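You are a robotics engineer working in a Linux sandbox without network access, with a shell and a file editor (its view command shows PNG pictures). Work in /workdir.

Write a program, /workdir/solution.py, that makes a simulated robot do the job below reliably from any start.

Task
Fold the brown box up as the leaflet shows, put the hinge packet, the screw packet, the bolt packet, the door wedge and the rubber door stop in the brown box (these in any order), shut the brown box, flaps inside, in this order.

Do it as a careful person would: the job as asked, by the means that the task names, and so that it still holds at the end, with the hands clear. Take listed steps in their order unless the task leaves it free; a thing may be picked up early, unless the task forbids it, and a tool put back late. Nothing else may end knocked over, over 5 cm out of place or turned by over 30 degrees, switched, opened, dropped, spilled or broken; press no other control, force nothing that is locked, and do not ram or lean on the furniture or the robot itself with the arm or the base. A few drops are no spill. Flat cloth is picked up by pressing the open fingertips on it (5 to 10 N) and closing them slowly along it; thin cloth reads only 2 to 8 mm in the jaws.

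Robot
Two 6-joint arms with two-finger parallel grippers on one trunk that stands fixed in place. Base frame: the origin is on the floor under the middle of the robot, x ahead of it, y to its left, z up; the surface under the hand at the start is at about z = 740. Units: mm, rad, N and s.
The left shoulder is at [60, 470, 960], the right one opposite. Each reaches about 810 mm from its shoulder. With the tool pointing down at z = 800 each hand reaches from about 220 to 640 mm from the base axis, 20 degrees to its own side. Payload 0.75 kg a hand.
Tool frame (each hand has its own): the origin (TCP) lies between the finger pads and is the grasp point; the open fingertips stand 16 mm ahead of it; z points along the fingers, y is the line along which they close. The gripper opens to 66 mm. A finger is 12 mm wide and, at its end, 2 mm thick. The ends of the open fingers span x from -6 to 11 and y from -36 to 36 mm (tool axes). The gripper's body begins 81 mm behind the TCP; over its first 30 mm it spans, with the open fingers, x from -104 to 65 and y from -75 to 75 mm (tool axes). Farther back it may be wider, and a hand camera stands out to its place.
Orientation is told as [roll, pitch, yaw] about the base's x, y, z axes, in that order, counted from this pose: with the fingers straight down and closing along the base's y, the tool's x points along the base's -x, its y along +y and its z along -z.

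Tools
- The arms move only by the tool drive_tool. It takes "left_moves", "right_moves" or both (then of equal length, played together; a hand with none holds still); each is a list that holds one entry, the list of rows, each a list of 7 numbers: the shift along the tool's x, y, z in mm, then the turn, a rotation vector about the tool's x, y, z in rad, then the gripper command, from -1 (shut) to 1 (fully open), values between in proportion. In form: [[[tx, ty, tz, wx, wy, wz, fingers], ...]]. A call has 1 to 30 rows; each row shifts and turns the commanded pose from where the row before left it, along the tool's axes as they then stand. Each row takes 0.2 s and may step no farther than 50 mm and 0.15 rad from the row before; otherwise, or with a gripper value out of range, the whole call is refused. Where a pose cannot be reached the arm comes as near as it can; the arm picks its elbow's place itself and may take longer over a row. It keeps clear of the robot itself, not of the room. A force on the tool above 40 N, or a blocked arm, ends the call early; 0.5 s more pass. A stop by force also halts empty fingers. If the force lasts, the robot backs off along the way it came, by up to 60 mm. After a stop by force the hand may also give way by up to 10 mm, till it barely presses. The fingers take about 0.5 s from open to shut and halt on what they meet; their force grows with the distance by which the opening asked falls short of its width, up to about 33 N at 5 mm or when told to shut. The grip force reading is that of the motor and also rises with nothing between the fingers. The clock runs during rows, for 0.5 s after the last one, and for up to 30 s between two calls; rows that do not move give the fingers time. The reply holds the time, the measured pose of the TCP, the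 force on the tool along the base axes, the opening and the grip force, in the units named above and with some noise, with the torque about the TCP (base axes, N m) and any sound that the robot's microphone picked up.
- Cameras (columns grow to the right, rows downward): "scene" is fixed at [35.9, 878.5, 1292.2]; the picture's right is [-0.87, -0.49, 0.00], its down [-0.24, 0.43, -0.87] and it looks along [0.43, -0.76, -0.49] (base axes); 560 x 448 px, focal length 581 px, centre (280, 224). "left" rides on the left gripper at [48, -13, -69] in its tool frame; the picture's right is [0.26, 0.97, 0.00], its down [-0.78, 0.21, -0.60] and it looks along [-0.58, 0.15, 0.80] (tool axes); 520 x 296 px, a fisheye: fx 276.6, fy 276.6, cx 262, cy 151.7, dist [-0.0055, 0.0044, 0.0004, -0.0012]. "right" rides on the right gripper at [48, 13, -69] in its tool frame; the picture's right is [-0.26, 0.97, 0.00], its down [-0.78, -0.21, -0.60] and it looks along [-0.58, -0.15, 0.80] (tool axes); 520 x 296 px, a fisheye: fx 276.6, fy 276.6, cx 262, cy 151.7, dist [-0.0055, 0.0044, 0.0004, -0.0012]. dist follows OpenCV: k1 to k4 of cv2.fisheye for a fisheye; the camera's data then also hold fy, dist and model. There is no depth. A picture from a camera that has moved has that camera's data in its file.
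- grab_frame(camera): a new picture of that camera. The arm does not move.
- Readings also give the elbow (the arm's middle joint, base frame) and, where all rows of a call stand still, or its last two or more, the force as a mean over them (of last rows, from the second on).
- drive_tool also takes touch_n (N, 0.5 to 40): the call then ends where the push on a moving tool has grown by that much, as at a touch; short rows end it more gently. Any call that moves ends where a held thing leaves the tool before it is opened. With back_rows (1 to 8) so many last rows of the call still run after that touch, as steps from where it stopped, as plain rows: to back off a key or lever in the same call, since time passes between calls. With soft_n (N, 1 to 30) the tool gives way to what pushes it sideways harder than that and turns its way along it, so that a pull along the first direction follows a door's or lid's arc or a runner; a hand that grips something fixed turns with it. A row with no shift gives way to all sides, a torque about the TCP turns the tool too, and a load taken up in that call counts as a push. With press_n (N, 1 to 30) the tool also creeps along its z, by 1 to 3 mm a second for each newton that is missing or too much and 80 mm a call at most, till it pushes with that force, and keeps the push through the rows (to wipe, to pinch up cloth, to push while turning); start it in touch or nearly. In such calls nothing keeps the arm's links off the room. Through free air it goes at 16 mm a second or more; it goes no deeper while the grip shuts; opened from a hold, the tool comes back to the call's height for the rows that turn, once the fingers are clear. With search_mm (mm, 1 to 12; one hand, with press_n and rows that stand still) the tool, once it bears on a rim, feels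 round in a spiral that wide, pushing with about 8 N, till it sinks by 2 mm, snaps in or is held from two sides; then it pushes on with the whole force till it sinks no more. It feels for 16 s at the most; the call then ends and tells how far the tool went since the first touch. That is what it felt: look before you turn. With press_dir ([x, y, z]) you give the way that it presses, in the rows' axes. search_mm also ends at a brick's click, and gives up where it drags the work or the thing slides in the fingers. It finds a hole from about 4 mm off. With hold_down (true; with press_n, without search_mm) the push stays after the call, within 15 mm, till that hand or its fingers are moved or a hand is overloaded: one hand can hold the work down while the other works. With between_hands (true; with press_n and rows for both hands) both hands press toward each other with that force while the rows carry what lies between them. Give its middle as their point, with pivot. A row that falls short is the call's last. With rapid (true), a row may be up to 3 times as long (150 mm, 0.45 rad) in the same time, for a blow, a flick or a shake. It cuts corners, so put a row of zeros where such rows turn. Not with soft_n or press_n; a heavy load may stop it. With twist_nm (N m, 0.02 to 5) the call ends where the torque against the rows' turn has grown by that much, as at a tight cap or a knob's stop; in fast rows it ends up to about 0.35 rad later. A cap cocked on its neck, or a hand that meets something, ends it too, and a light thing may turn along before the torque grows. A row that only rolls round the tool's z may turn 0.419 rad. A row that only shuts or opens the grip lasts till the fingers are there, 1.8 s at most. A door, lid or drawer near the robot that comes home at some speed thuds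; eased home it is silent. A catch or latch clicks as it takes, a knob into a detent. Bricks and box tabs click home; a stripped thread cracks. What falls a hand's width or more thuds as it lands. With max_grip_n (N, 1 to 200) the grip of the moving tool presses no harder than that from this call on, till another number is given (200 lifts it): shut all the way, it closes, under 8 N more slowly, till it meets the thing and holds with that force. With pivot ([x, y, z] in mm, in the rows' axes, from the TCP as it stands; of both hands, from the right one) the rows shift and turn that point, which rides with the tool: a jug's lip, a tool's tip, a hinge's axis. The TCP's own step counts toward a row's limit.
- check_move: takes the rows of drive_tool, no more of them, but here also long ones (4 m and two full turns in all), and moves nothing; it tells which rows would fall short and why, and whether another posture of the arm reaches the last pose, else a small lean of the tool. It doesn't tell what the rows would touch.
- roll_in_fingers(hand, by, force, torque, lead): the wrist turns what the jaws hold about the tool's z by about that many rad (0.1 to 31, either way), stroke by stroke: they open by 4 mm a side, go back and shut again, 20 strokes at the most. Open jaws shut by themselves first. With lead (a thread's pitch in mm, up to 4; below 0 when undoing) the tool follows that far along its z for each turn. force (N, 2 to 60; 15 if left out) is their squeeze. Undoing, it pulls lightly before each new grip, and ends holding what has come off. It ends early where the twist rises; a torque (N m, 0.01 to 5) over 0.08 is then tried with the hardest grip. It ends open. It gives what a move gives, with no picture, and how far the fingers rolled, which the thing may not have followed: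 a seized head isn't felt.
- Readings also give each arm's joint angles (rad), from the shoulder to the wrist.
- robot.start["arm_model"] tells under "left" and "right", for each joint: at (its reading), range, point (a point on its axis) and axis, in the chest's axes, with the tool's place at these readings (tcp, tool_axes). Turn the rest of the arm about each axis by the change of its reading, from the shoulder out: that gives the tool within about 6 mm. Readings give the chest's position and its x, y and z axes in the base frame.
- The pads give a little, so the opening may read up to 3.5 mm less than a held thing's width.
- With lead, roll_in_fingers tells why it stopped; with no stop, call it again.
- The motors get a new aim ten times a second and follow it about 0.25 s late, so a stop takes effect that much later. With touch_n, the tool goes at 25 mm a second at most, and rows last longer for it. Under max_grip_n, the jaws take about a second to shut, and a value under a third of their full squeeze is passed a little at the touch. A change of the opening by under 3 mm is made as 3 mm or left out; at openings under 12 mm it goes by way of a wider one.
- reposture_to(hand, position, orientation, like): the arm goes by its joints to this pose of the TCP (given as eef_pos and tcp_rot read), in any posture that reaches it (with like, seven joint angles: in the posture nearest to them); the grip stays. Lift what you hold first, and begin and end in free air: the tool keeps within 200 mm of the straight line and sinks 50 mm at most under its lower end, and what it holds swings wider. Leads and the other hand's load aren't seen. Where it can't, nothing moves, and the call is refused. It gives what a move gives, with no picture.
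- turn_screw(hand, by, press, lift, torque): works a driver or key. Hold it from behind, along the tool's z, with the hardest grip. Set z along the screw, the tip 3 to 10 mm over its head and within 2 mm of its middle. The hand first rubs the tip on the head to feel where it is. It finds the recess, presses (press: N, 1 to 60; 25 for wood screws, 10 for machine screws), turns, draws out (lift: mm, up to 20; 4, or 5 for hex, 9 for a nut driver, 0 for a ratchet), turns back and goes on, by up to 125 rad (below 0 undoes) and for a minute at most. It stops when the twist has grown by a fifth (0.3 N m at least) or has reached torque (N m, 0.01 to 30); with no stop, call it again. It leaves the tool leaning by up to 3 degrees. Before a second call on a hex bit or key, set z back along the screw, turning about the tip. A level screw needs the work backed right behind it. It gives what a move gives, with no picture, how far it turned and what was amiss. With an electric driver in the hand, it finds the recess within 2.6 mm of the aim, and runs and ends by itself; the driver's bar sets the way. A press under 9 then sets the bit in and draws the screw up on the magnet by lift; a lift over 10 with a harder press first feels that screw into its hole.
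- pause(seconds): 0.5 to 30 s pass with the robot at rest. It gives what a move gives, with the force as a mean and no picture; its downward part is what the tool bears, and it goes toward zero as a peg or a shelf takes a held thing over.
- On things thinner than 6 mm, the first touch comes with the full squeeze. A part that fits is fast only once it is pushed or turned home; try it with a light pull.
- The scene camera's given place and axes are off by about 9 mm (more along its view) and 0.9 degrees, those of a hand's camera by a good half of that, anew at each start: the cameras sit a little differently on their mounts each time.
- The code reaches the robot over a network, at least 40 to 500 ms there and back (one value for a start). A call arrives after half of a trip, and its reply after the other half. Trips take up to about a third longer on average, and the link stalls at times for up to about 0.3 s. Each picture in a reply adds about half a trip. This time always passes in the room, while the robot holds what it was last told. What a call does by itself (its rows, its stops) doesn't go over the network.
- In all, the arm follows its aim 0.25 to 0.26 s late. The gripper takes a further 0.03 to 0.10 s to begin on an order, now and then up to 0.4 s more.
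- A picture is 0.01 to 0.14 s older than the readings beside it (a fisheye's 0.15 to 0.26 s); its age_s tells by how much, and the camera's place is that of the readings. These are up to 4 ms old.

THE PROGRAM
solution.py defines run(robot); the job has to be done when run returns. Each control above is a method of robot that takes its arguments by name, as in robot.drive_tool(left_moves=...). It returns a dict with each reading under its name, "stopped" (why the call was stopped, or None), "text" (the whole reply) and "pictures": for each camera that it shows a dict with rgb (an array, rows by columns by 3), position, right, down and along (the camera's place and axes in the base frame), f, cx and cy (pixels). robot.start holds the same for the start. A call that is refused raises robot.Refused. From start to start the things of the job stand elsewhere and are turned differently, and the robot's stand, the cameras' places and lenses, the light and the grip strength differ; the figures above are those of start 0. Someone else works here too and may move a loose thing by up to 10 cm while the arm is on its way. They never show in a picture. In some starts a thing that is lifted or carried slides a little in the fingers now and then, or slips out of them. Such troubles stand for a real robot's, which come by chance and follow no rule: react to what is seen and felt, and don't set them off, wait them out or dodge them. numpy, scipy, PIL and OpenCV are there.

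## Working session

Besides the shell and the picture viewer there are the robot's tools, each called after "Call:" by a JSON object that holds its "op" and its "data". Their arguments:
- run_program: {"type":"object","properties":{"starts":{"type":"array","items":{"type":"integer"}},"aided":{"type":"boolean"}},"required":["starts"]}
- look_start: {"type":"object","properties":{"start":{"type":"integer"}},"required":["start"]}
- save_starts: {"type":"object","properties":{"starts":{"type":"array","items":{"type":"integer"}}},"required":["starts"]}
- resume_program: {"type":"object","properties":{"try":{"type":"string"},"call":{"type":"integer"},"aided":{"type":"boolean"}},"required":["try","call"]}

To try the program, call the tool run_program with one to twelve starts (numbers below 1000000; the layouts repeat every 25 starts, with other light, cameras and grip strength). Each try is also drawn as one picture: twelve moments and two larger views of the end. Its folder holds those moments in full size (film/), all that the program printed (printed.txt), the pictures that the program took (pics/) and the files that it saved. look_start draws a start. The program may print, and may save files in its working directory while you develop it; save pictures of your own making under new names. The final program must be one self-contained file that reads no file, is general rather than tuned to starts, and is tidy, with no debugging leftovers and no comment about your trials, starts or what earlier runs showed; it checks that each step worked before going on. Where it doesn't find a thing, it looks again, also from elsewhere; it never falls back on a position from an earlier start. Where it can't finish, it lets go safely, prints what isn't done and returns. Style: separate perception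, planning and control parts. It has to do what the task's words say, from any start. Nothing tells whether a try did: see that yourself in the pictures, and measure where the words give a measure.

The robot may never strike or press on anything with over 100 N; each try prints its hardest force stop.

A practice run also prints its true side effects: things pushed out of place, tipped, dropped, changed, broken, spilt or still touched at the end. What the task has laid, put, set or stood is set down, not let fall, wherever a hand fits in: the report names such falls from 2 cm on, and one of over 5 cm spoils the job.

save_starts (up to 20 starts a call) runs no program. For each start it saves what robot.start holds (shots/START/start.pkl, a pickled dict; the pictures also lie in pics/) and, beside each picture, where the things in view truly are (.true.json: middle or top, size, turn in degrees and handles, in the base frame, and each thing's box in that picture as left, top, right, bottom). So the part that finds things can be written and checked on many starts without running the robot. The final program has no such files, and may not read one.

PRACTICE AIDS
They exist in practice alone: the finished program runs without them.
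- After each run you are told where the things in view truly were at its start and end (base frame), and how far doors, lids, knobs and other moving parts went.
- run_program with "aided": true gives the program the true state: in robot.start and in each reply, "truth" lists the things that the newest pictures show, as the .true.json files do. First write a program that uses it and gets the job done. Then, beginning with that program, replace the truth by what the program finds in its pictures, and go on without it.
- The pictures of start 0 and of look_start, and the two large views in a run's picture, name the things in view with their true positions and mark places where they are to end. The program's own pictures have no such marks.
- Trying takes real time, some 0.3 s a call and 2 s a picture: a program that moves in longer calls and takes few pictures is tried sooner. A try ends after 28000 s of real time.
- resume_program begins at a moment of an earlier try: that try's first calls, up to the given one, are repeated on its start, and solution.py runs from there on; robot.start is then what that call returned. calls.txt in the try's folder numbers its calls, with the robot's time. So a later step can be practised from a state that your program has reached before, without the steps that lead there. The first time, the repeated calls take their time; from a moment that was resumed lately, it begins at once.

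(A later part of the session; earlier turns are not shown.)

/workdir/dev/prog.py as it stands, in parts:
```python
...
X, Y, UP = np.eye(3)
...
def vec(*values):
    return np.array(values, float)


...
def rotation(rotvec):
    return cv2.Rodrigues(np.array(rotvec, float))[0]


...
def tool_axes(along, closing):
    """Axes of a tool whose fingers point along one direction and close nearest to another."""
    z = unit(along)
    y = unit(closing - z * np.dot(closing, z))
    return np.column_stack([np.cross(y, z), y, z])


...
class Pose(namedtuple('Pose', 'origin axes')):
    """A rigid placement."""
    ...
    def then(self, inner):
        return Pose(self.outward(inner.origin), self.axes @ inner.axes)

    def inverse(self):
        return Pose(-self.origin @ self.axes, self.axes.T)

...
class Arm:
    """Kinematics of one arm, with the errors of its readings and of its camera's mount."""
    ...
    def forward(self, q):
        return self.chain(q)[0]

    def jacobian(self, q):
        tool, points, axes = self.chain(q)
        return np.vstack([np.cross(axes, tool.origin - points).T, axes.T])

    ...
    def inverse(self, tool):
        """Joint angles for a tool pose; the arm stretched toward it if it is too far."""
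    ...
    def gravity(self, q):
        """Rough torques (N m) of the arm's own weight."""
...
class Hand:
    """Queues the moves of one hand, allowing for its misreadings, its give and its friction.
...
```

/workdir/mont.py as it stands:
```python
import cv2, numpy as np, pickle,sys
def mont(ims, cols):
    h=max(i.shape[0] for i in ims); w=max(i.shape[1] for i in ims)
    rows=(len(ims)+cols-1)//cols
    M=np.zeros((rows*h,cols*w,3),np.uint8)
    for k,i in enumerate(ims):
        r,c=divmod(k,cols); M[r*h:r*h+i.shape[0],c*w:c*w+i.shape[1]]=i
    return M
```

Call:
{"op": "run_program", "data": {"starts": [7,5,21,12,16], "aided": true}}

```text
start 7: the program ran to its end; ended at 150 s after 84 calls; force stops 0; side effects: none; picture: runs/051_start7/film.png
truly, at the start (base frame, mm): brown box middle [365.0, 61.0, 741.0], turned 172.0 degrees; hinge packet middle [319.0, 301.0, 749.0], turned 156.0 degrees; brown box inside top [364.0, 60.0, 743.0], turned 172.0 degrees; screw packet middle [467.0, 426.0, 750.0], turned -70.0 degrees; bolt packet middle [558.0, 371.0, 749.0], turned 24.0 degrees; door wedge middle [357.0, -349.0, 750.0], turned -62.0 degrees; rubber door stop middle [243.0, -314.0, 750.0], turned 87.0 degrees; brown box lid middle [337.0, -143.0, 741.0], turned to 0.0 degrees (shut 90.0, open 0.0); brown box inner wall middle [386.0, 220.0, 741.0], turned to -0.0 degrees (shut 90.0, open 0.0); brown box back wall middle [350.0, -43.0, 741.0], turned to -0.0 degrees (shut 90.0, open 0.0); brown box wall top middle [382.0, 193.0, 741.0], turned to -0.0 degrees (shut 90.0, open 0.0); brown box front wall middle [379.0, 166.0, 741.0], turned to -0.0 degrees (shut 90.0, open 0.0); brown box left front ear middle [508.0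, 150.0, 741.0], turned to -0.0 degrees (shut 90.0, open 0.0); brown box right lid wing middle [217.0, -130.0, 741.0], turned to 0.0 degrees (shut 90.0, open 0.0); brown box left lid wing middle [456.0, -162.0, 741.0], turned to 0.0 degrees (shut 90.0, open 0.0); brown box lid flap middle [324.0, -238.0, 741.0], turned to 0.0 degrees (shut 90.0, open 0.0)
truly, at the end (base frame, mm): brown box middle [365.0, 61.0, 742.0], turned 172.0 degrees; hinge packet middle [319.0, 301.0, 749.0], turned 156.0 degrees; brown box inside top [364.0, 60.0, 743.0], turned 172.0 degrees; screw packet middle [467.0, 426.0, 750.0], turned -70.0 degrees; bolt packet middle [558.0, 371.0, 749.0], turned 24.0 degrees; door wedge middle [357.0, -349.0, 750.0], turned -62.0 degrees; rubber door stop middle [243.0, -314.0, 750.0], turned 87.0 degrees; brown box lid flap middle [324.0, -238.0, 742.0], turned to 0.0 degrees (shut 90.0, open 0.0); brown box inner wall middle [386.0, 220.0, 742.0], turned to -0.0 degrees (shut 90.0, open 0.0); brown box wall top middle [382.0, 193.0, 742.0], turned to -0.0 degrees (shut 90.0, open 0.0); brown box right front ear middle [250.0, 185.0, 742.0], turned to 0.0 degrees (shut 90.0, open 0.0); brown box front wall middle [379.0, 166.0, 741.0], turned to 0.0 degrees (shut 90.0, open 0.0); brown box lid middle [337.0, -143.0, 741.0], turned to 0.0 degrees (shut 90.0, open 0.0); brown box left lid wing middle [456.0, -162.0, 742.0], turned to 0.1 degrees (shut 90.0, open 0.0); brown box right lid wing middle [217.0, -130.0, 742.0], turned to 0.1 degrees (shut 90.0, open 0.0); brown box left front ear middle [508.0, 150.0, 742.0], turned to 0.0 degrees (shut 90.0, open 0.0)
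truly, parts that move: brown box lid turns from 90 (shut) to 0 (open) degrees: 0 at the start, 0 to 0 on the way, 0 at the end; brown box inner wall turns from 90 (shut) to 0 (open) degrees: -0 at the start, -0 to -0 on the way, -0 at the end; brown box back wall turns from 90 (shut) to 0 (open) degrees: -0 at the start, -0 to -0 on the way, -0 at the end; brown box wall top turns from 90 (shut) to 0 (open) degrees: -0 at the start, -0 to -0 on the way, -0 at the end; brown box front wall turns from 90 (shut) to 0 (open) degrees: -0 at the start, -0 to -0 on the way, 0 at the end; brown box left front ear turns from 90 (shut) to 0 (open) degrees: -0 at the start, -0 to -0 on the way, 0 at the end; brown box right lid wing turns from 90 (shut) to 0 (open) degrees: 0 at the start, 0 to 0.1 on the way, 0.1 at the end; brown box left lid wing turns from 90 (shut) to 0 (open) degrees: 0 at the start, 0 to 0.1 on the way, 0.1 at the end

start 5: the program ran to its end; ended at 131 s after 83 calls; force stops 0; side effects: none; picture: runs/051_start5/film.png
truly, at the start (base frame, mm): brown box middle [449.0, -17.0, 741.0], turned 7.0 degrees; hinge packet middle [346.0, 353.0, 749.0], turned 73.0 degrees; brown box inside top [449.0, -15.0, 743.0], turned 7.0 degrees; screw packet middle [462.0, 401.0, 750.0], turned -91.0 degrees; bolt packet middle [706.0, 257.0, 749.0], turned -14.0 degrees; door wedge middle [566.0, -321.0, 750.0], turned 132.0 degrees; rubber door stop middle [365.0, -448.0, 750.0], turned -143.0 degrees; brown box left front ear middle [332.0, -140.0, 741.0], turned to -0.0 degrees (shut 90.0, open 0.0); brown box left lid wing middle [304.0, 176.0, 741.0], turned to 0.0 degrees (shut 90.0, open 0.0); brown box left side middle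 [319.0, -33.0, 741.0], turned to 0.0 degrees (shut 90.0, open 0.0); brown box left back ear middle [307.0, 72.0, 741.0], turned to 0.0 degrees (shut 90.0, open 0.0); brown box lid middle [424.0, 188.0, 741.0], turned to 0.0 degrees (shut 90.0, open 0.0); brown box front wall middle [462.0, -122.0, 741.0], turned to -0.0 degrees (shut 90.0, open 0.0); brown box wall top middle [465.0, -149.0, 741.0], turned to -0.0 degrees (shut 90.0, open 0.0); brown box back wall middle [436.0, 88.0, 741.0], turned to -0.0 degrees (shut 90.0, open 0.0); brown box lid flap middle [412.0, 283.0, 741.0], turned to 0.0 degrees (shut 90.0, open 0.0)
truly, at the end (base frame, mm): brown box middle [449.0, -17.0, 742.0], turned 7.0 degrees; hinge packet middle [346.0, 353.0, 749.0], turned 73.0 degrees; brown box inside top [449.0, -15.0, 743.0], turned 7.0 degrees; screw packet middle [462.0, 401.0, 750.0], turned -91.0 degrees; bolt packet middle [706.0, 257.0, 749.0], turned -14.0 degrees; door wedge middle [566.0, -321.0, 750.0], turned 132.0 degrees; rubber door stop middle [365.0, -448.0, 750.0], turned -143.0 degrees; brown box lid flap middle [412.0, 283.0, 741.0], turned to 0.0 degrees (shut 90.0, open 0.0); brown box left lid wing middle [304.0, 176.0, 742.0], turned to 0.1 degrees (shut 90.0, open 0.0); brown box lid middle [424.0, 188.0, 741.0], turned to -0.0 degrees (shut 90.0, open 0.0); brown box inner wall middle [468.0, -176.0, 742.0], turned to 0.0 degrees (shut 90.0, open 0.0); brown box left front ear middle [332.0, -140.0, 742.0], turned to 0.0 degrees (shut 90.0, open 0.0); brown box wall top middle [465.0, -149.0, 742.0], turned to 0.0 degrees (shut 90.0, open 0.0); brown box right lid wing middle [543.0, 205.0, 742.0], turned to 0.0 degrees (shut 90.0, open 0.0);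 brown box front wall middle [461.0, -122.0, 742.0], turned to 0.0 degrees (shut 90.0, open 0.0); brown box back wall middle [436.0, 88.0, 742.0], turned to -0.0 degrees (shut 90.0, open 0.0)
truly, parts that move: brown box left front ear turns from 90 (shut) to 0 (open) degrees: -0 at the start, -0 to -0 on the way, 0 at the end; brown box left lid wing turns from 90 (shut) to 0 (open) degrees: 0 at the start, 0 to 0.1 on the way, 0.1 at the end; brown box left side turns from 90 (shut) to 0 (open) degrees: 0 at the start, 0 to 0 on the way, 0 at the end; brown box left back ear turns from 90 (shut) to 0 (open) degrees: 0 at the start, 0 to 0 on the way, 0 at the end; brown box lid turns from 90 (shut) to 0 (open) degrees: 0 at the start, 0 to 0 on the way, -0 at the end; brown box front wall turns from 90 (shut) to 0 (open) degrees: -0 at the start, -0 to -0 on the way, 0 at the end; brown box wall top turns from 90 (shut) to 0 (open) degrees: -0 at the start, -0 to -0 on the way, 0 at the end; brown box back wall turns from 90 (shut) to 0 (open) degrees: -0 at the start, -0 to -0 on the way, -0 at the end

start 21: the program ran to its end; ended at 129 s after 83 calls; force stops 0; side effects: none; picture: runs/051_start21/film.png
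truly, at the start (base frame, mm): brown box middle [386.0, 104.0, 741.0], turned 166.0 degrees; hinge packet middle [233.0, 410.0, 749.0], turned 26.0 degrees; brown box inside top [385.0, 103.0, 743.0], turned 166.0 degrees; screw packet middle [353.0, 493.0, 750.0], turned 166.0 degrees; bolt packet middle [489.0, 394.0, 749.0], turned 20.0 degrees; door wedge middle [379.0, -322.0, 750.0], turned 88.0 degrees; rubber door stop middle [483.0, -353.0, 750.0], turned -86.0 degrees; brown box right front ear middle [285.0, 240.0, 741.0], turned to -0.0 degrees (shut 90.0, open 0.0); brown box right lid wing middle [218.0, -69.0, 741.0], turned to 0.0 degrees (shut 90.0, open 0.0); brown box inner wall middle [424.0, 260.0, 741.0], turned to -0.0 degrees (shut 90.0, open 0.0); brown box lid middle [336.0, -96.0, 741.0], turned to 0.0 degrees (shut 90.0, open 0.0); brown box right back ear middle [234.0, 34.0, 741.0], turned to 0.0 degrees (shut 90.0, open 0.0); brown box wall top middle [418.0, 234.0, 741.0], turned to -0.0 degrees (shut 90.0, open 0.0); brown box back wall middle [360.0, 2.0, 741.0], turned to -0.0 degrees (shut 90.0, open 0.0); brown box front wall middle [411.0, 207.0, 741.0], turned to -0.0 degrees (shut 90.0, open 0.0); brown box lid flap middle [312.0, -189.0, 741.0], turned to 0.0 degrees (shut 90.0, open 0.0)
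truly, at the end (base frame, mm): brown box middle [385.0, 105.0, 742.0], turned 166.0 degrees; hinge packet middle [233.0, 410.0, 749.0], turned 26.0 degrees; brown box inside top [385.0, 103.0, 743.0], turned 166.0 degrees; screw packet middle [353.0, 493.0, 750.0], turned 166.0 degrees; bolt packet middle [489.0, 394.0, 749.0], turned 20.0 degrees; door wedge middle [379.0, -322.0, 750.0], turned 88.0 degrees; rubber door stop middle [483.0, -353.0, 750.0], turned -86.0 degrees; brown box inner wall middle [424.0, 260.0, 742.0], turned to -0.0 degrees (shut 90.0, open 0.0); brown box right front ear middle [284.0, 240.0, 742.0], turned to 0.0 degrees (shut 90.0, open 0.0); brown box wall top middle [417.0, 234.0, 742.0], turned to -0.0 degrees (shut 90.0, open 0.0); brown box front wall middle [411.0, 207.0, 742.0], turned to 0.0 degrees (shut 90.0, open 0.0); brown box lid flap middle [312.0, -189.0, 742.0], turned to 0.0 degrees (shut 90.0, open 0.0); brown box right side middle [258.0, 136.0, 742.0], turned to 0.0 degrees (shut 90.0, open 0.0); brown box left lid wing middle [451.0, -128.0, 742.0], turned to 0.0 degrees (shut 90.0, open 0.0); brown box left front ear middle [538.0, 177.0, 742.0], turned to 0.0 degrees (shut 90.0, open 0.0); brown box lid middle [335.0, -96.0, 742.0], turned to 0.0 degrees (shut 90.0, open 0.0)
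truly, parts that move: brown box right front ear turns from 90 (shut) to 0 (open) degrees: -0 at the start, -0 to -0 on the way, 0 at the end; brown box right lid wing turns from 90 (shut) to 0 (open) degrees: 0 at the start, 0 to 0 on the way, 0 at the end; brown box inner wall turns from 90 (shut) to 0 (open) degrees: -0 at the start, -0 to -0 on the way, -0 at the end; brown box lid turns from 90 (shut) to 0 (open) degrees: 0 at the start, 0 to 0 on the way, 0 at the end; brown box right back ear turns from 90 (shut) to 0 (open) degrees: 0 at the start, 0 to 0 on the way, 0 at the end; brown box wall top turns from 90 (shut) to 0 (open) degrees: -0 at the start, -0 to -0 on the way, -0 at the end; brown box back wall turns from 90 (shut) to 0 (open) degrees: -0 at the start, -0 to -0 on the way, -0 at the end; brown box front wall turns from 90 (shut) to 0 (open) degrees: -0 at the start, -0 to -0 on the way, 0 at the end

start 12: the program ran to its end; ended at 137 s after 83 calls; force stops 0; side effects: none; picture: runs/051_start12/film.png
truly, at the start (base frame, mm): brown box middle [431.0, 67.0, 741.0], turned -178.0 degrees; hinge packet middle [657.0, 339.0, 749.0], turned -101.0 degrees; brown box inside top [431.0, 65.0, 743.0], turned -178.0 degrees; screw packet middle [329.0, 320.0, 750.0], turned 136.0 degrees; bolt packet middle [414.0, 432.0, 749.0], turned 146.0 degrees; door wedge middle [525.0, -393.0, 750.0], turned -71.0 degrees; rubber door stop middle [370.0, -334.0, 750.0], turned -156.0 degrees; brown box right back ear middle [305.0, -43.0, 741.0], turned to 0.0 degrees (shut 90.0, open 0.0); brown box right lid wing middle [319.0, -147.0, 741.0], turned to 0.0 degrees (shut 90.0, open 0.0); brown box back wall middle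 [436.0, -38.0, 741.0], turned to -0.0 degrees (shut 90.0, open 0.0); brown box wall top middle [426.0, 200.0, 741.0], turned to -0.0 degrees (shut 90.0, open 0.0); brown box front wall middle [427.0, 173.0, 741.0], turned to -0.0 degrees (shut 90.0, open 0.0); brown box inner wall middle [425.0, 227.0, 741.0], turned to -0.0 degrees (shut 90.0, open 0.0); brown box lid middle [439.0, -139.0, 741.0], turned to 0.0 degrees (shut 90.0, open 0.0); brown box right front ear middle [297.0, 169.0, 741.0], turned to -0.0 degrees (shut 90.0, open 0.0); brown box right side middle [301.0, 62.0, 741.0], turned to 0.0 degrees (shut 90.0, open 0.0)
truly, at the end (base frame, mm): brown box middle [431.0, 67.0, 742.0], turned -178.0 degrees; hinge packet middle [657.0, 339.0, 749.0], turned -101.0 degrees; brown box inside top [431.0, 66.0, 743.0], turned -178.0 degrees; screw packet middle [329.0, 320.0, 750.0], turned 136.0 degrees; bolt packet middle [414.0, 432.0, 749.0], turned 146.0 degrees; door wedge middle [525.0, -393.0, 750.0], turned -71.0 degrees; rubber door stop middle [370.0, -334.0, 750.0], turned -156.0 degrees; brown box lid flap middle [443.0, -235.0, 742.0], turned to 0.1 degrees (shut 90.0, open 0.0); brown box inner wall middle [424.0, 227.0, 742.0], turned to -0.0 degrees (shut 90.0, open 0.0); brown box wall top middle [425.0, 200.0, 742.0], turned to -0.0 degrees (shut 90.0, open 0.0); brown box right front ear middle [296.0, 170.0, 742.0], turned to 0.0 degrees (shut 90.0, open 0.0); brown box front wall middle [426.0, 173.0, 742.0], turned to 0.0 degrees (shut 90.0, open 0.0); brown box right lid wing middle [319.0, -147.0, 742.0], turned to 0.0 degrees (shut 90.0, open 0.0); brown box lid middle [439.0, -139.0, 741.0], turned to 0.0 degrees (shut 90.0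, open 0.0); brown box left front ear middle [557.0, 180.0, 742.0], turned to 0.0 degrees (shut 90.0, open 0.0); brown box right side middle [300.0, 62.0, 742.0], turned to 0.0 degrees (shut 90.0, open 0.0)
truly, parts that move: brown box right back ear turns from 90 (shut) to 0 (open) degrees: 0 at the start, 0 to 0 on the way, 0 at the end; brown box right lid wing turns from 90 (shut) to 0 (open) degrees: 0 at the start, 0 to 0 on the way, 0 at the end; brown box back wall turns from 90 (shut) to 0 (open) degrees: -0 at the start, -0 to -0 on the way, -0 at the end; brown box wall top turns from 90 (shut) to 0 (open) degrees: -0 at the start, -0 to -0 on the way, -0 at the end; brown box front wall turns from 90 (shut) to 0 (open) degrees: -0 at the start, -0 to -0 on the way, 0 at the end; brown box inner wall turns from 90 (shut) to 0 (open) degrees: -0 at the start, -0 to -0 on the way, -0 at the end; brown box lid turns from 90 (shut) to 0 (open) degrees: 0 at the start, 0 to 0 on the way, 0 at the end; brown box right front ear turns from 90 (shut) to 0 (open) degrees: -0 at the start, -0 to -0 on the way, 0 at the end

start 16: the program ran to its end; ended at 128 s after 85 calls; force stops 0; side effects: none; picture: runs/051_start16/film.png
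truly, at the start (base frame, mm): brown box middle [429.0, 27.0, 741.0], turned 180.0 degrees; hinge packet middle [352.0, 379.0, 749.0], turned 75.0 degrees; brown box inside top [429.0, 26.0, 743.0], turned 180.0 degrees; screw packet middle [729.0, 370.0, 750.0], turned -111.0 degrees; bolt packet middle [575.0, 288.0, 749.0], turned 180.0 degrees; door wedge middle [576.0, -402.0, 750.0], turned -148.0 degrees; rubber door stop middle [443.0, -401.0, 750.0], turned 143.0 degrees; brown box right back ear middle [298.0, -77.0, 741.0], turned to 0.0 degrees (shut 90.0, open 0.0); brown box back wall middle [428.0, -79.0, 741.0], turned to -0.0 degrees (shut 90.0, open 0.0); brown box right lid wing middle [307.0, -181.0, 741.0], turned to 0.0 degrees (shut 90.0, open 0.0); brown box right side middle [298.0, 28.0, 741.0], turned to 0.0 degrees (shut 90.0, open 0.0); brown box lid middle [427.0, -179.0, 741.0], turned to 0.0 degrees (shut 90.0, open 0.0); brown box inner wall middle [430.0, 187.0, 741.0], turned to -0.0 degrees (shut 90.0, open 0.0); brown box right front ear middle [299.0, 136.0, 741.0], turned to -0.0 degrees (shut 90.0, open 0.0); brown box wall top middle [430.0, 160.0, 741.0], turned to -0.0 degrees (shut 90.0, open 0.0); brown box front wall middle [430.0, 133.0, 741.0], turned to -0.0 degrees (shut 90.0, open 0.0)
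truly, at the end (base frame, mm): brown box middle [428.0, 27.0, 742.0], turned 180.0 degrees; hinge packet middle [352.0, 379.0, 749.0], turned 75.0 degrees; brown box inside top [428.0, 26.0, 743.0], turned 180.0 degrees; screw packet middle [729.0, 370.0, 750.0], turned -111.0 degrees; bolt packet middle [575.0, 288.0, 749.0], turned 180.0 degrees; door wedge middle [576.0, -402.0, 750.0], turned -148.0 degrees; rubber door stop middle [443.0, -401.0, 750.0], turned 143.0 degrees; brown box lid flap middle [426.0, -275.0, 742.0], turned to 0.1 degrees (shut 90.0, open 0.0); brown box right lid wing middle [306.0, -181.0, 742.0], turned to 0.0 degrees (shut 90.0, open 0.0); brown box inner wall middle [429.0, 187.0, 742.0], turned to -0.0 degrees (shut 90.0, open 0.0); brown box lid middle [427.0, -179.0, 741.0], turned to 0.0 degrees (shut 90.0, open 0.0); brown box wall top middle [429.0, 161.0, 742.0], turned to -0.0 degrees (shut 90.0, open 0.0); brown box right front ear middle [298.0, 136.0, 742.0], turned to 0.0 degrees (shut 90.0, open 0.0); brown box front wall middle [429.0, 133.0, 742.0], turned to 0.0 degrees (shut 90.0, open 0.0); brown box left lid wing middle [547.0, -183.0, 742.0], turned to 0.0 degrees (shut 90.0, open 0.0); brown box right back ear middle [297.0, -77.0, 742.0], turned to 0.0 degrees (shut 90.0, open 0.0)
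truly, parts that move: brown box right back ear turns from 90 (shut) to 0 (open) degrees: 0 at the start, 0 to 0 on the way, 0 at the end; brown box back wall turns from 90 (shut) to 0 (open) degrees: -0 at the start, -0 to -0 on the way, -0 at the end; brown box right lid wing turns from 90 (shut) to 0 (open) degrees: 0 at the start, 0 to 0 on the way, 0 at the end; brown box right side turns from 90 (shut) to 0 (open) degrees: 0 at the start, 0 to 0 on the way, 0 at the end; brown box lid turns from 90 (shut) to 0 (open) degrees: 0 at the start, 0 to 0 on the way, 0 at the end; brown box inner wall turns from 90 (shut) to 0 (open) degrees: -0 at the start, -0 to -0 on the way, -0 at the end; brown box right front ear turns from 90 (shut) to 0 (open) degrees: -0 at the start, -0 to -0 on the way, 0 at the end; brown box wall top turns from 90 (shut) to 0 (open) degrees: -0 at the start, -0 to -0 on the way, -0 at the end
```

```bash
cd /workdir; ls -d runs/05*; for r in runs/051*; do grep -v '^$' $r/printed.txt | cut -c1-200; done
```

```text
runs/050_start12
runs/051_start12
runs/051_start16
runs/051_start21
runs/051_start5
runs/051_start7
```

```bash
cd /workdir; cat > dev/b1.py <<'E'
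from prog import *
import pickle,glob
np.set_printoptions(precision=1,suppress=True,linewidth=200)
for r in sorted(glob.glob('/workdir/runs/051*')):
    L,M,T,mt=pickle.load(open(r+'/log.pkl','rb'))
    for h in ('left','right'):
        D=[m for m in M if m['h']==h]; arm=Arm(h)
        lag=np.array([m['cmd']-m['q'] for m in D])*1000; s=np.array([m['lead']/Hand.FRICTION for m in D]); g=np.array([m['g'] for m in D])
        tau=np.array([arm.jacobian(m['q']).T@(m['W']*[.001,.001,.001,1,1,1]) for m in D])
        F=[];B=[];E=[];K=[];KE=[]
        for j in range(6):
            A=np.c_[s[:,j],np.ones(len(D))]; x=np.linalg.lstsq(A,lag[:,j],rcond=None)[0]; F.append(x[0]);B.append(x[1]);E.append(np.std(lag[:,j]-A@x))
            A=np.c_[tau[:,j],np.ones(len(D))]; x=np.linalg.lstsq(A,lag[:,j],rcond=None)[0]; K.append(1000/x[0]); KE.append(np.std(lag[:,j]-A@x))
        err=np.array([(arm.jacobian(m['q'])@(m['q']-m['goal']))[:3] for m in D])
        print(r[-7:],h[0],'F',np.array(F),'B',np.array(B),'res',np.array(E),'K',np.array(K).round(),'Kres',np.array(KE),'rms',np.sqrt((err**2).mean(0)))
print(L[0]['keys']); print([l['text'] for l in L if 'touch' in l][0][-700:])
D=[m for m in M if m['h']=='right']
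for j in (0,1,2,4):
    print(j,*['%+.0f:%.0f/%.1f'%(m['lead'][j]/Hand.FRICTION[j],1000*(m['cmd']-m['q'])[j],m['g'][j]) for m in D if abs(m['lead'][j]/Hand.FRICTION[j])>.99])
E
cd dev; python3 b1.py
```

```text
start12 l F [ 2.1 13.2  9.8  0.9  5.   4.2] B [ 1.4 -6.3 -0.3  1.6 -3.3  1.6] res [ 3.1  9.3 14.9  4.6  8.2  5.5] K [-1422.   -99.  -347.   343.  1532.   -23.] Kres [ 3.7 14.1 17.   4.7  9.5  6.1] rms [1.9 1.5 3.9]
start12 r F [ 2.9 14.6 16.1  1.4  5.1  5.1] B [ -0.6  -1.3 -10.9  -5.2   2.8   1.7] res [ 3.7 11.3 16.3  4.8 11.1  5.8] K [ 633. -119. -207.  136.  823.  -14.] Kres [ 4.6 16.9 20.7  4.8 12.1  5.7] rms [2.3 1.3 3.8]
start16 l F [ 3.6 11.2  9.7  2.3  4.4  4.8] B [  0.4 -11.6   6.    3.   -5.3   0.3] res [ 2.   9.6 18.1  4.6 10.4  5.7] K [ -238.  -144.  -543.  -134. -1950.   -17.] Kres [ 3.4 13.8 20.2  4.9 11.2  6.4] rms [1.7 1.2 3.8]
start16 r F [ 3.  14.  12.3 -0.2  5.2  4.2] B [-0.1 -0.6 -7.2 -4.4  1.9  4.3] res [ 2.9  9.1 13.7  4.5  8.5  5.4] K [22891.  -129.  -176.   295.   435.   -18.] Kres [ 4.2 15.7 15.3  4.5  9.5  5.1] rms [1.4 1.1 3.6]
start21 l F [ 3.9 11.8  9.5  0.7  1.6  5.8] B [-0.  -9.6  2.7  3.7 -2.8 -0.5] res [3.6 6.1 7.9 3.9 5.  3.8] K [2415. -217. -250. -521.  746.  -11.] Kres [ 5.2 12.8  9.7  4.   4.9  4.6] rms [1.5 1.4 2.9]
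start21 r F [ 3.1 10.2  8.2  1.6  1.9  4.5] B [ 1.5 -3.8 -0.9 -5.8 -1.   6.2] res [3.5 6.6 8.2 5.3 5.  5.4] K [1292. -369. -339. -100. 7301.  -17.] Kres [ 4.4 11.7  9.9  5.2  5.3  5. ] rms [1.8 1.4 2.6]
_start5 l F [ 2.1 12.4  6.2  1.5  2.4  5.1] B [-0.9 -7.5 -0.4 -1.5  0.7  0.6] res [2.3 6.2 8.9 4.7 5.8 2.8] K [-1969.  -140.  -335.   -66.  -514.   -26.] Kres [ 3.1 12.3  9.6  4.4  5.8  4. ] rms [1.3 1.6 3.7]
_start5 r F [ 3.  12.   9.2  2.6  6.   3.7] B [-0.8 -8.4  0.5 -4.3 -3.   2. ] res [ 2.1  7.6 16.   5.   9.6  4.5] K [-1000.  -251.  -363.   -67.  1455.   -19.] Kres [ 3.6 13.6 17.6  5.1 11.3  4.6] rms [1.6 1.6 4.5]
_start7 l F [ 2.3 11.7  7.7  0.6  2.4  5.2] B [-0.9 -7.3  0.4 12.2  0.3 -4. ] res [2.5 5.2 7.4 4.3 5.5 4.2] K [-680. -165. -350. -757. 3739.  -11.] Kres [ 3.3 11.6  9.1  4.3  6.   4.4] rms [2.  1.9 3.4]
_start7 r F [ 1.2 13.  12.2  1.1  3.5  5.1] B [-2.  -4.1 -3.   0.   1.3  1.3] res [ 2.7  7.4 10.9  4.   5.4  4.7] K [ -885. -1573.  -219.  -140.   532.   -16.] Kres [ 2.8 14.9 13.1  3.8  5.8  5. ] rms [2.1 1.5 2.8]
['stopped', 'text', 'taken', 'truth', 'pictures']
rce: [-1.3, 1.07, 7.69]
left_moment: [-0.28, 0.0, -0.08]
left_width: 65.6
left_finger_force: 0.0
left_joint angles: [0.869, 0.74, 0.0, 1.487, -0.007, 0.904, 0.876]
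left_elbow: [219.1, 282.1, 1140.8]
right_eef_pos: [337.0, -401.3, 1007.8]
right_tcp_rot: [0.012, -0.005, -0.004]
right_contact_force: [0.8, 0.5, -0.4]
right_mean force: [0.5, 0.26, -0.14]
right_moment: [0.01, -0.01, -0.01]
right_width: 66.0
right_finger_force: 0.1
right_joint angles: [0.236, -0.23, 0.0, 1.997, 0.01, 1.368, 0.237]
right_elbow: [50.1, -472.1, 1265.8]
left joints allow a turn about the tool's z of: [3.84, -2.094]
chest position: [-0.2, 0.1, 960.0]
chest axes: [[1.0, 0.0, 0.0002], [0.0, 1.0, 0.0], [-0.0002, 0.0, 1.0]]
0 +1:-3/0.0 -1:-4/0.0 +1:-2/0.0 -1:-3/0.0 +1:-3/0.0 -1:-4/0.0 -1:-4/0.0 -1:-4/0.0 +1:0/0.0 +1:4/0.0 -1:-4/0.0 +1:-8/0.0 -1:-0/0.0 +1:-3/0.0 +1:3/0.0 -1:-2/0.0 +1:3/0.0 -1:-6/0.0 -1:-2/0.0 -1:-2/0.0
1 +1:32/9.8 -1:-24/9.1 -1:-21/9.1 -1:-11/6.3 +1:8/10.2 -1:-12/7.2 +1:9/9.2 -1:-10/5.3 +1:6/9.8 -1:-16/8.0 -1:-12/6.1 +1:7/8.1 +1:1/8.6 +1:3/9.9 +1:0/9.8 -1:-24/9.4 -1:-12/7.1 +1:10/7.4 +1:10/7.6 +1:13/7.7 -1:-28/7.4
2 -1:-58/3.4 +1:17/3.4 -1:-4/3.6 +1:7/3.0 -1:-12/3.8 +1:5/3.6 -1:-14/3.5 +1:8/3.0 -1:-10/3.7 +1:8/3.7 +1:7/3.7 -1:-10/3.7 -1:-8/3.7 -1:-3/3.9 +1:18/3.7 +1:12/3.4 +1:7/3.3 -1:-11/3.3 +1:8/3.1 +1:5/2.9 -1:-23/3.3
4 +1:19/0.0 -1:-6/-0.3 -1:-5/-0.1 -1:-3/-0.2 +1:-1/0.0 -1:1/0.0 +1:7/-0.2 -1:-2/0.0 +1:4/-0.1 -1:-9/0.3 +1:-2/0.0 +1:4/0.0 +1:6/-0.0 +1:-3/0.1 +1:-0/-0.1 -1:-2/-0.2 -1:-1/0.0 -1:5/-0.0 -1:0/0.0 -1:-2/0.0 +1:15/0.0
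```

```bash
cd /workdir; cat > dev/b1.py <<'E'
from prog import *
import pickle,glob
np.set_printoptions(precision=1,suppress=True,linewidth=200)
for r in sorted(glob.glob('/workdir/runs/051*')):
    L,M,T,mt=pickle.load(open(r+'/log.pkl','rb')); o=pickle.load(open('/workdir/shots/%s/start.pkl'%r.split('start')[1],'rb'))
    for h in ('left','right'):
        D=[m for m in M if m['h']==h][:-1]; arm=Arm(h)
        p0=Pose(vec(*o[h+'_eef_pos']),Rotation.from_euler('xyz',o[h+'_tcp_rot']).as_matrix()*[-1,1,-1])
        s=np.array([m['lead']/Hand.FRICTION for m in D]); g=np.array([m['g'] for m in D])
        tau=np.array([arm.jacobian(m['q']).T@(m['W']*[.001,.001,.001,1,1,1]) for m in D])
        def lag(x):
            c=Pose(p0.origin+x[:3],rotation(x[3:6]/1000)@p0.axes).then(p0.inverse())
            return np.array([arm.inverse(c.then(arm.forward(m['cmd'])))-m['q'] for m in D])*1000
        f=lambda x:(lag(x)-s*x[6:12]-g*np.r_[0,x[12:15],0,0]).ravel()
        x=least_squares(f,np.zeros(15),loss='soft_l1').x; l=lag(x)
        print(r[-7:],h[0],'rot0',np.array(o[h+'_tcp_rot'])*1000,'off',x[:6],'F',x[6:12],'g',x[12:],'res',np.std(f(x).reshape(-1,6),0),'K',np.array([1000/np.polyfit(tau[:,j],l[:,j],1)[0] for j in range(6)]).round())
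for j in (0,1,2,3,4,5):
    print(j,*['%+.0f:%.0f/%.1f/%.2f'%(s[i,j],l[i,j],g[i,j],tau[i,j]) for i in range(len(D)) if abs(s[i,j])>.99][:15])
E
cd dev; python3 b1.py
```

```text
start12 l rot0 [12. 12. -2.] off [-0.2  1.5  5.6 -7.3 -9.3  0.9] F [ 3.8 14.9  6.6  2.6  3.7  5.9] g [-2.5  1.3 -9.1] res [3.4 4.4 7.1 3.9 4.  5.8] K [ -1101.   -183.   -365.  -4232. -21831.    -22.]
start12 r rot0 [-19.  10.   5.] off [-1.  -0.4  8.2 15.3 -8.9  1.7] F [ 4.6 14.4  9.7  3.6  2.8  4.1] g [-2.5 -0.9 -2.4] res [3.8 4.9 6.4 2.9 4.5 4.4] K [ 363. -192. -245.   82. 1910.  -17.]
start16 l rot0 [11. 16. -2.] off [  0.5   0.7   4.1  -6.7 -11.4  -3.7] F [ 3.9 11.7  4.5  2.4  0.2  2.2] g [-2.5  1.2 -9.5] res [1.6 3.7 8.4 3.9 7.4 6.5] K [ -250.  -287.  -617.  -141. -1008.   -16.]
start16 r rot0 [-17.  14.   7.] off [-0.9 -0.4  6.7 11.8 -7.   1.3] F [ 3.1 12.   8.3  2.5  1.1  4.5] g [-2.  -0.5 -0.6] res [2.7 4.8 5.9 2.2 5.2 4. ] K [4771. -174. -231.  887. 1763.  -24.]
start21 l rot0 [10. 18.  0.] off [ -0.7   0.7   3.4  -5.5 -10.4   0.4] F [ 4.4 11.4  8.5  1.1  1.9  6.5] g [-2.4  0.4 -4.1] res [3.4 3.7 6.7 3.  4.9 3.7] K [13854.  3731.  -251.  -287.   966.    -9.]
start21 r rot0 [-21.  12.   5.] off [-0.3 -1.3  7.7 16.9 -9.5  3.5] F [3.7 9.9 6.4 2.9 1.5 3.3] g [-2.  -1.4 -1.5] res [2.9 3.  5.4 2.5 3.9 3. ] K [  700. -1876.  -318.  -502. -2926.   -22.]
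_start5 l rot0 [16. 14. -5.] off [ -1.2   0.8   6.5 -13.2 -11.5   0.1] F [ 2.6 11.8  5.5  2.8  1.1  6.6] g [ -2.8   0.2 -10.3] res [2.2 3.  5.2 3.5 5.2 2.7] K [4778. -265. -362.  -68. -449.  -24.]
_start5 r rot0 [-17.  10.   3.] off [-1.  -0.6  6.  10.9 -7.3  3.5] F [ 3.1 12.2  6.5  2.3  4.   4.1] g [-2.5  1.4 -2.9] res [2.3 3.6 8.1 3.2 5.1 4.1] K [-1263.  -526.  -554.  -100. -4180.   -16.]
_start7 l rot0 [ 9. 21. -2.] off [  0.3   0.4   6.   -0.4 -14.   -0.8] F [ 2.8 12.6  5.   0.6  1.4  5.5] g [-2.   1.  -8.7] res [1.9 2.3 4.3 2.6 3.1 2.9] K [-419. -372. -348. -214. 2930.  -10.]
_start7 r rot0 [-17.  14.   5.] off [ -1.1   0.5   8.   14.9 -12.    5.3] F [ 2.  12.3  8.6  1.5  1.1  2.4] g [ -2.5  -0.7 -18.5] res [2.9 3.  3.8 2.3 4.3 5.3] K [-990. 1183. -251. -293.  890.  -16.]
0 +1:2/0.0/-0.14 -1:-2/0.0/-0.50 +1:1/0.0/-0.30 -1:-3/0.0/-0.19 +1:0/0.0/0.30 -1:-1/0.0/0.06 -1:-2/0.0/0.97 -1:-4/0.0/-0.63 +1:3/0.0/-0.38 +1:7/0.0/-0.19 -1:-5/0.0/-0.40 +1:-5/0.0/0.43 -1:2/0.0/-0.04 +1:-0/0.0/0.90 +1:6/0.0/-0.41
1 +1:-8/9.8/0.33 -1:-36/9.1/-0.10 -1:-39/9.1/1.73 -1:-24/6.3/-0.01 +1:-9/10.2/1.44 -1:-30/7.2/0.15 +1:-5/9.2/1.16 -1:-23/5.3/-0.09 +1:-10/9.8/1.01 -1:-34/8.0/0.00 -1:-26/6.1/0.10 +1:-10/8.1/0.48 +1:-15/8.6/0.61 +1:-13/9.9/1.65 +1:-16/9.8/-1.50
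2 -1:-11/3.4/0.89 +1:11/3.4/-2.36 -1:-4/3.6/0.83 +1:4/3.0/-2.02 -1:-14/3.8/3.24 +1:5/3.6/-2.26 -1:-19/3.5/2.85 +1:5/3.0/-1.98 -1:-12/3.7/2.86 +1:9/3.7/-2.22 +1:5/3.7/-1.51 -1:-11/3.7/2.46 -1:-10/3.7/2.30 -1:-6/3.9/3.28 +1:16/3.7/-1.12
3 +1:6/-0.3/0.19 -1:-4/0.2/0.08 +1:6/-0.3/0.25 -1:2/-0.1/-0.10 -1:1/0.1/-0.05 +1:9/-0.4/-0.69 -1:1/-0.2/0.14 -1:-4/0.1/-0.05 -1:-5/0.1/-0.14 +1:6/-0.3/-0.03 -1:6/-0.2/-0.27 -1:-3/-0.1/-0.13 +1:9/-0.3/-0.45 -1:0/-0.1/-0.03 +1:5/-0.3/0.15
4 +1:-6/0.0/1.33 -1:-3/-0.3/-1.93 -1:-7/-0.1/-0.17 -1:-0/-0.2/-1.25 +1:-1/0.0/2.62 -1:-1/0.0/-1.62 +1:11/-0.2/1.87 -1:2/0.0/-1.10 +1:3/-0.1/2.25 -1:-11/0.3/-1.35 +1:0/0.0/-1.15 +1:4/0.0/1.62 +1:6/-0.0/1.57 +1:-2/0.1/2.58 +1:-0/-0.1/-0.32
5 +1:5/-0.0/-0.11 -1:-16/0.0/0.07 +1:7/0.0/-0.11 +1:2/0.0/-0.10 +1:2/-0.0/-0.05 +1:1/-0.0/-0.01 +1:2/0.0/-0.10 +1:1/0.0/-0.04 +1:2/0.0/-0.10 +1:11/0.0/-0.04 +1:3/-0.0/-0.12 +1:-4/0.0/-0.06 +1:2/0.0/-0.05 +1:-0/-0.0/-0.09 +1:2/0.0/-0.07
```

```bash
cd /workdir; cat > dev/b1.py <<'E'
from prog import *
import pickle,glob
np.set_printoptions(precision=1,suppress=True,linewidth=200)
S=[]
for r in sorted(glob.glob('/workdir/runs/051*')):
    L,M,T,mt=pickle.load(open(r+'/log.pkl','rb')); o=pickle.load(open('/workdir/shots/%s/start.pkl'%r.split('start')[1],'rb'))
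    for h in ('left','right'):
        D=[m for m in M if m['h']==h][:-1]; arm=Arm(h)
        p0=Pose(vec(*o[h+'_eef_pos']),Rotation.from_euler('xyz',o[h+'_tcp_rot']).as_matrix()*[-1,1,-1])
        S.append((arm,p0,[arm.forward(m['cmd']) for m in D],np.array([m['q'] for m in D]),np.array([m['lead']/Hand.FRICTION for m in D]),np.array([m['g'] for m in D])))
V=tool_axes(-UP,Y)
def f(x,show=False):
    out=[]
    for k,(arm,p0,C,Q,s,g) in enumerate(S):
        c=Pose(p0.origin+x[18+3*k:21+3*k],V).then(p0.inverse())
        lag=np.array([arm.inverse(c.then(p)) for p in C])*1000-Q*1000
        e=lag-s*(x[:6]+x[6:12]*abs(g))-x[12:18]*g; out.append(e)
        if show: q0=arm.inverse(p0); print(x[18+3*k:21+3*k],1000*(arm.inverse(c.then(p0))-q0),arm.gravity(q0),np.std(e,0),'mm',np.std([arm.jacobian(q)[:3]@v/1000 for q,v in zip(Q,e)],0))
    return np.r_[np.concatenate(out).ravel(),x[6:18]*.3]
x=least_squares(f,np.zeros(48),loss='soft_l1').x; f(x,True); print(x[:18].reshape(3,6))
E
cd dev; python3 b1.py
```

```text
[ 1.5 -0.4  7. ] [ -2.2  -8.9 -10.9   0.9   2.9  -0.2] [ 0.   6.8  3.8  0.  -0.  -0. ] [ 3.4  7.1 13.6  3.2  7.8  5.1] mm [1.6 1.2 1.2]
[1.7 0.3 8.4] [ -3.6 -13.1  -6.6   2.9  -1.6   1.5] [ 0.   8.5  3.8  0.  -0.   0. ] [ 3.8 11.6 18.   2.8 10.8  4.5] mm [1.9 1.2 1.8]
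[ 2.6 -1.1  4.8] [ -1.1  -4.9 -10.1  -1.7  -4.3   1.1] [ 0.   5.6  3.8 -0.  -0.   0. ] [ 1.7  7.4 13.   4.2  6.9  6.2] mm [1.  0.7 1.2]
[2.8 0.2 9.1] [ -4.  -12.5 -10.3  -1.1   0.9   3.2] [ 0.   8.1  3.8 -0.  -0.  -0. ] [ 3.1  7.2 14.5  3.   8.3  5.5] mm [1.6 1.  1.1]
[ 1.2 -1.2  4.2] [ 1.8 -8.8 -5.2 -1.  -6.5  2. ] [ 0.   3.9  3.8 -0.  -0.   0. ] [3.7 3.9 6.8 2.9 4.3 3.9] mm [1.4 1.1 1.2]
[ 2.4 -0.7  8.9] [ -4.8 -11.7 -11.4  -0.6  -1.1   0.2] [ 0.   8.2  3.7 -0.  -0.   0. ] [3.  3.6 6.1 2.4 4.8 3.8] mm [1.5 0.7 1.2]
[ 1.3 -0.6  6.2] [ -1.2 -10.5  -6.8  -0.4  -3.9   3.9] [ 0.   6.2  3.8 -0.  -0.   0. ] [2.5 2.  7.4 3.9 4.2 3.5] mm [1.2 1.1 2.1]
[1.3 1.  7.8] [ -1.9  -7.6 -14.5   2.3   2.5   1.3] [ 0.   7.7  3.8  0.  -0.   0. ] [ 2.1  5.7 11.9  4.   6.6  5.1] mm [1.3 1.1 0.9]
[ 1.8 -1.   7.7] [  0.6 -12.8  -7.1  -0.8  -2.9   2.8] [ 0.   7.2  3.8 -0.  -0.   0. ] [2.4 3.  4.9 3.  4.9 3.7] mm [1.1 1.1 1.5]
[2.1 0.8 8.1] [ -2.3 -11.8  -9.   -0.8  -1.2   2.9] [ 0.   7.7  3.8 -0.  -0.  -0. ] [ 3.4  5.7 10.6  2.9  4.8  5. ] mm [1.7 1.1 1. ]
[[  3.3   1.1  18.9   2.7   2.3   6.4]
 [  0.    1.4  -2.7   1.1   1.8   0. ]
 [ -0.   -1.9  -3.4 -11.6 -11.7  -0. ]]
```

```bash
cd /workdir; python3 -c "
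from mont import *
import pickle
A={h:[] for h in ('left','right')}
for s in range(25):
    o=pickle.load(open(f'shots/{s}/start.pkl','rb'))
    for h in A:
        f=o['pictures'][h]['rgb'].astype(float).mean(2); A[h].append(f<0.42*np.percentile(f,75))
    if s<25: print(o['pictures']['left']['cx'],o['pictures']['right']['cx'],o['pictures']['left']['cy'],end='|')
a=np.mean(A['left'],0); b=np.mean(A['right'],0)[:,::-1]
ims=[cv2.applyColorMap((np.clip(x*1.5,0,1)*255).astype(np.uint8),2) for x in (a,b)]
L,M,T,mt=pickle.load(open('runs/051_start16/log.pkl','rb'))
for r in ('16','7'):
  L,M,T,mt=pickle.load(open(f'runs/051_start{r}/log.pkl','rb'))
  ims.append(np.percentile([l['pic']['rgb'] for l in L if 'pic' in l and l['h']=='left'],85,axis=0).astype(np.uint8)[:,:,::-1].copy())
for im in ims:
  for x in range(0,520,50): cv2.line(im,(x,0),(x,296),(255,255,255) if x%100==0 else (128,128,128),1)
  for y in range(0,296,50): cv2.line(im,(0,y),(520,y),(255,255,255) if y%100==0 else (128,128,128),1)
cv2.imwrite('v/a.png',cv2.resize(mont(ims,2),None,fx=1.3,fy=1.3)); print(mt)"
```

```text
262.0 262.0 151.7|262.0 262.0 151.7|262.0 262.0 151.7|262.0 262.0 151.7|262.0 262.0 151.7|262.0 262.0 151.7|262.0 262.0 151.7|262.0 262.0 151.7|262.0 262.0 151.7|262.0 262.0 151.7|262.0 262.0 151.7|262.0 262.0 151.7|262.0 262.0 151.7|262.0 262.0 151.7|262.0 262.0 151.7|262.0 262.0 151.7|262.0 262.0 151.7|262.0 262.0 151.7|262.0 262.0 151.7|262.0 262.0 151.7|262.0 262.0 151.7|262.0 262.0 151.7|262.0 262.0 151.7|262.0 262.0 151.7|262.0 262.0 151.7|{'left': (array([ 48.0428291 , -13.06706811, -69.62692226]), array([[ 0.25532238, -0.77508092, -0.57797928],
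       [ 0.96685531,  0.205383  ,  0.15168598],
       [ 0.00113821, -0.59755116,  0.80182998]])), 'right': (array([ 48.30223783,  13.55612517, -69.57108085]), array([[-0.25533157, -0.77575482, -0.5770704 ],
       [ 0.96685293, -0.20418908, -0.15330437],
       [ 0.00109514, -0.59708566,  0.80217674]]))}
```

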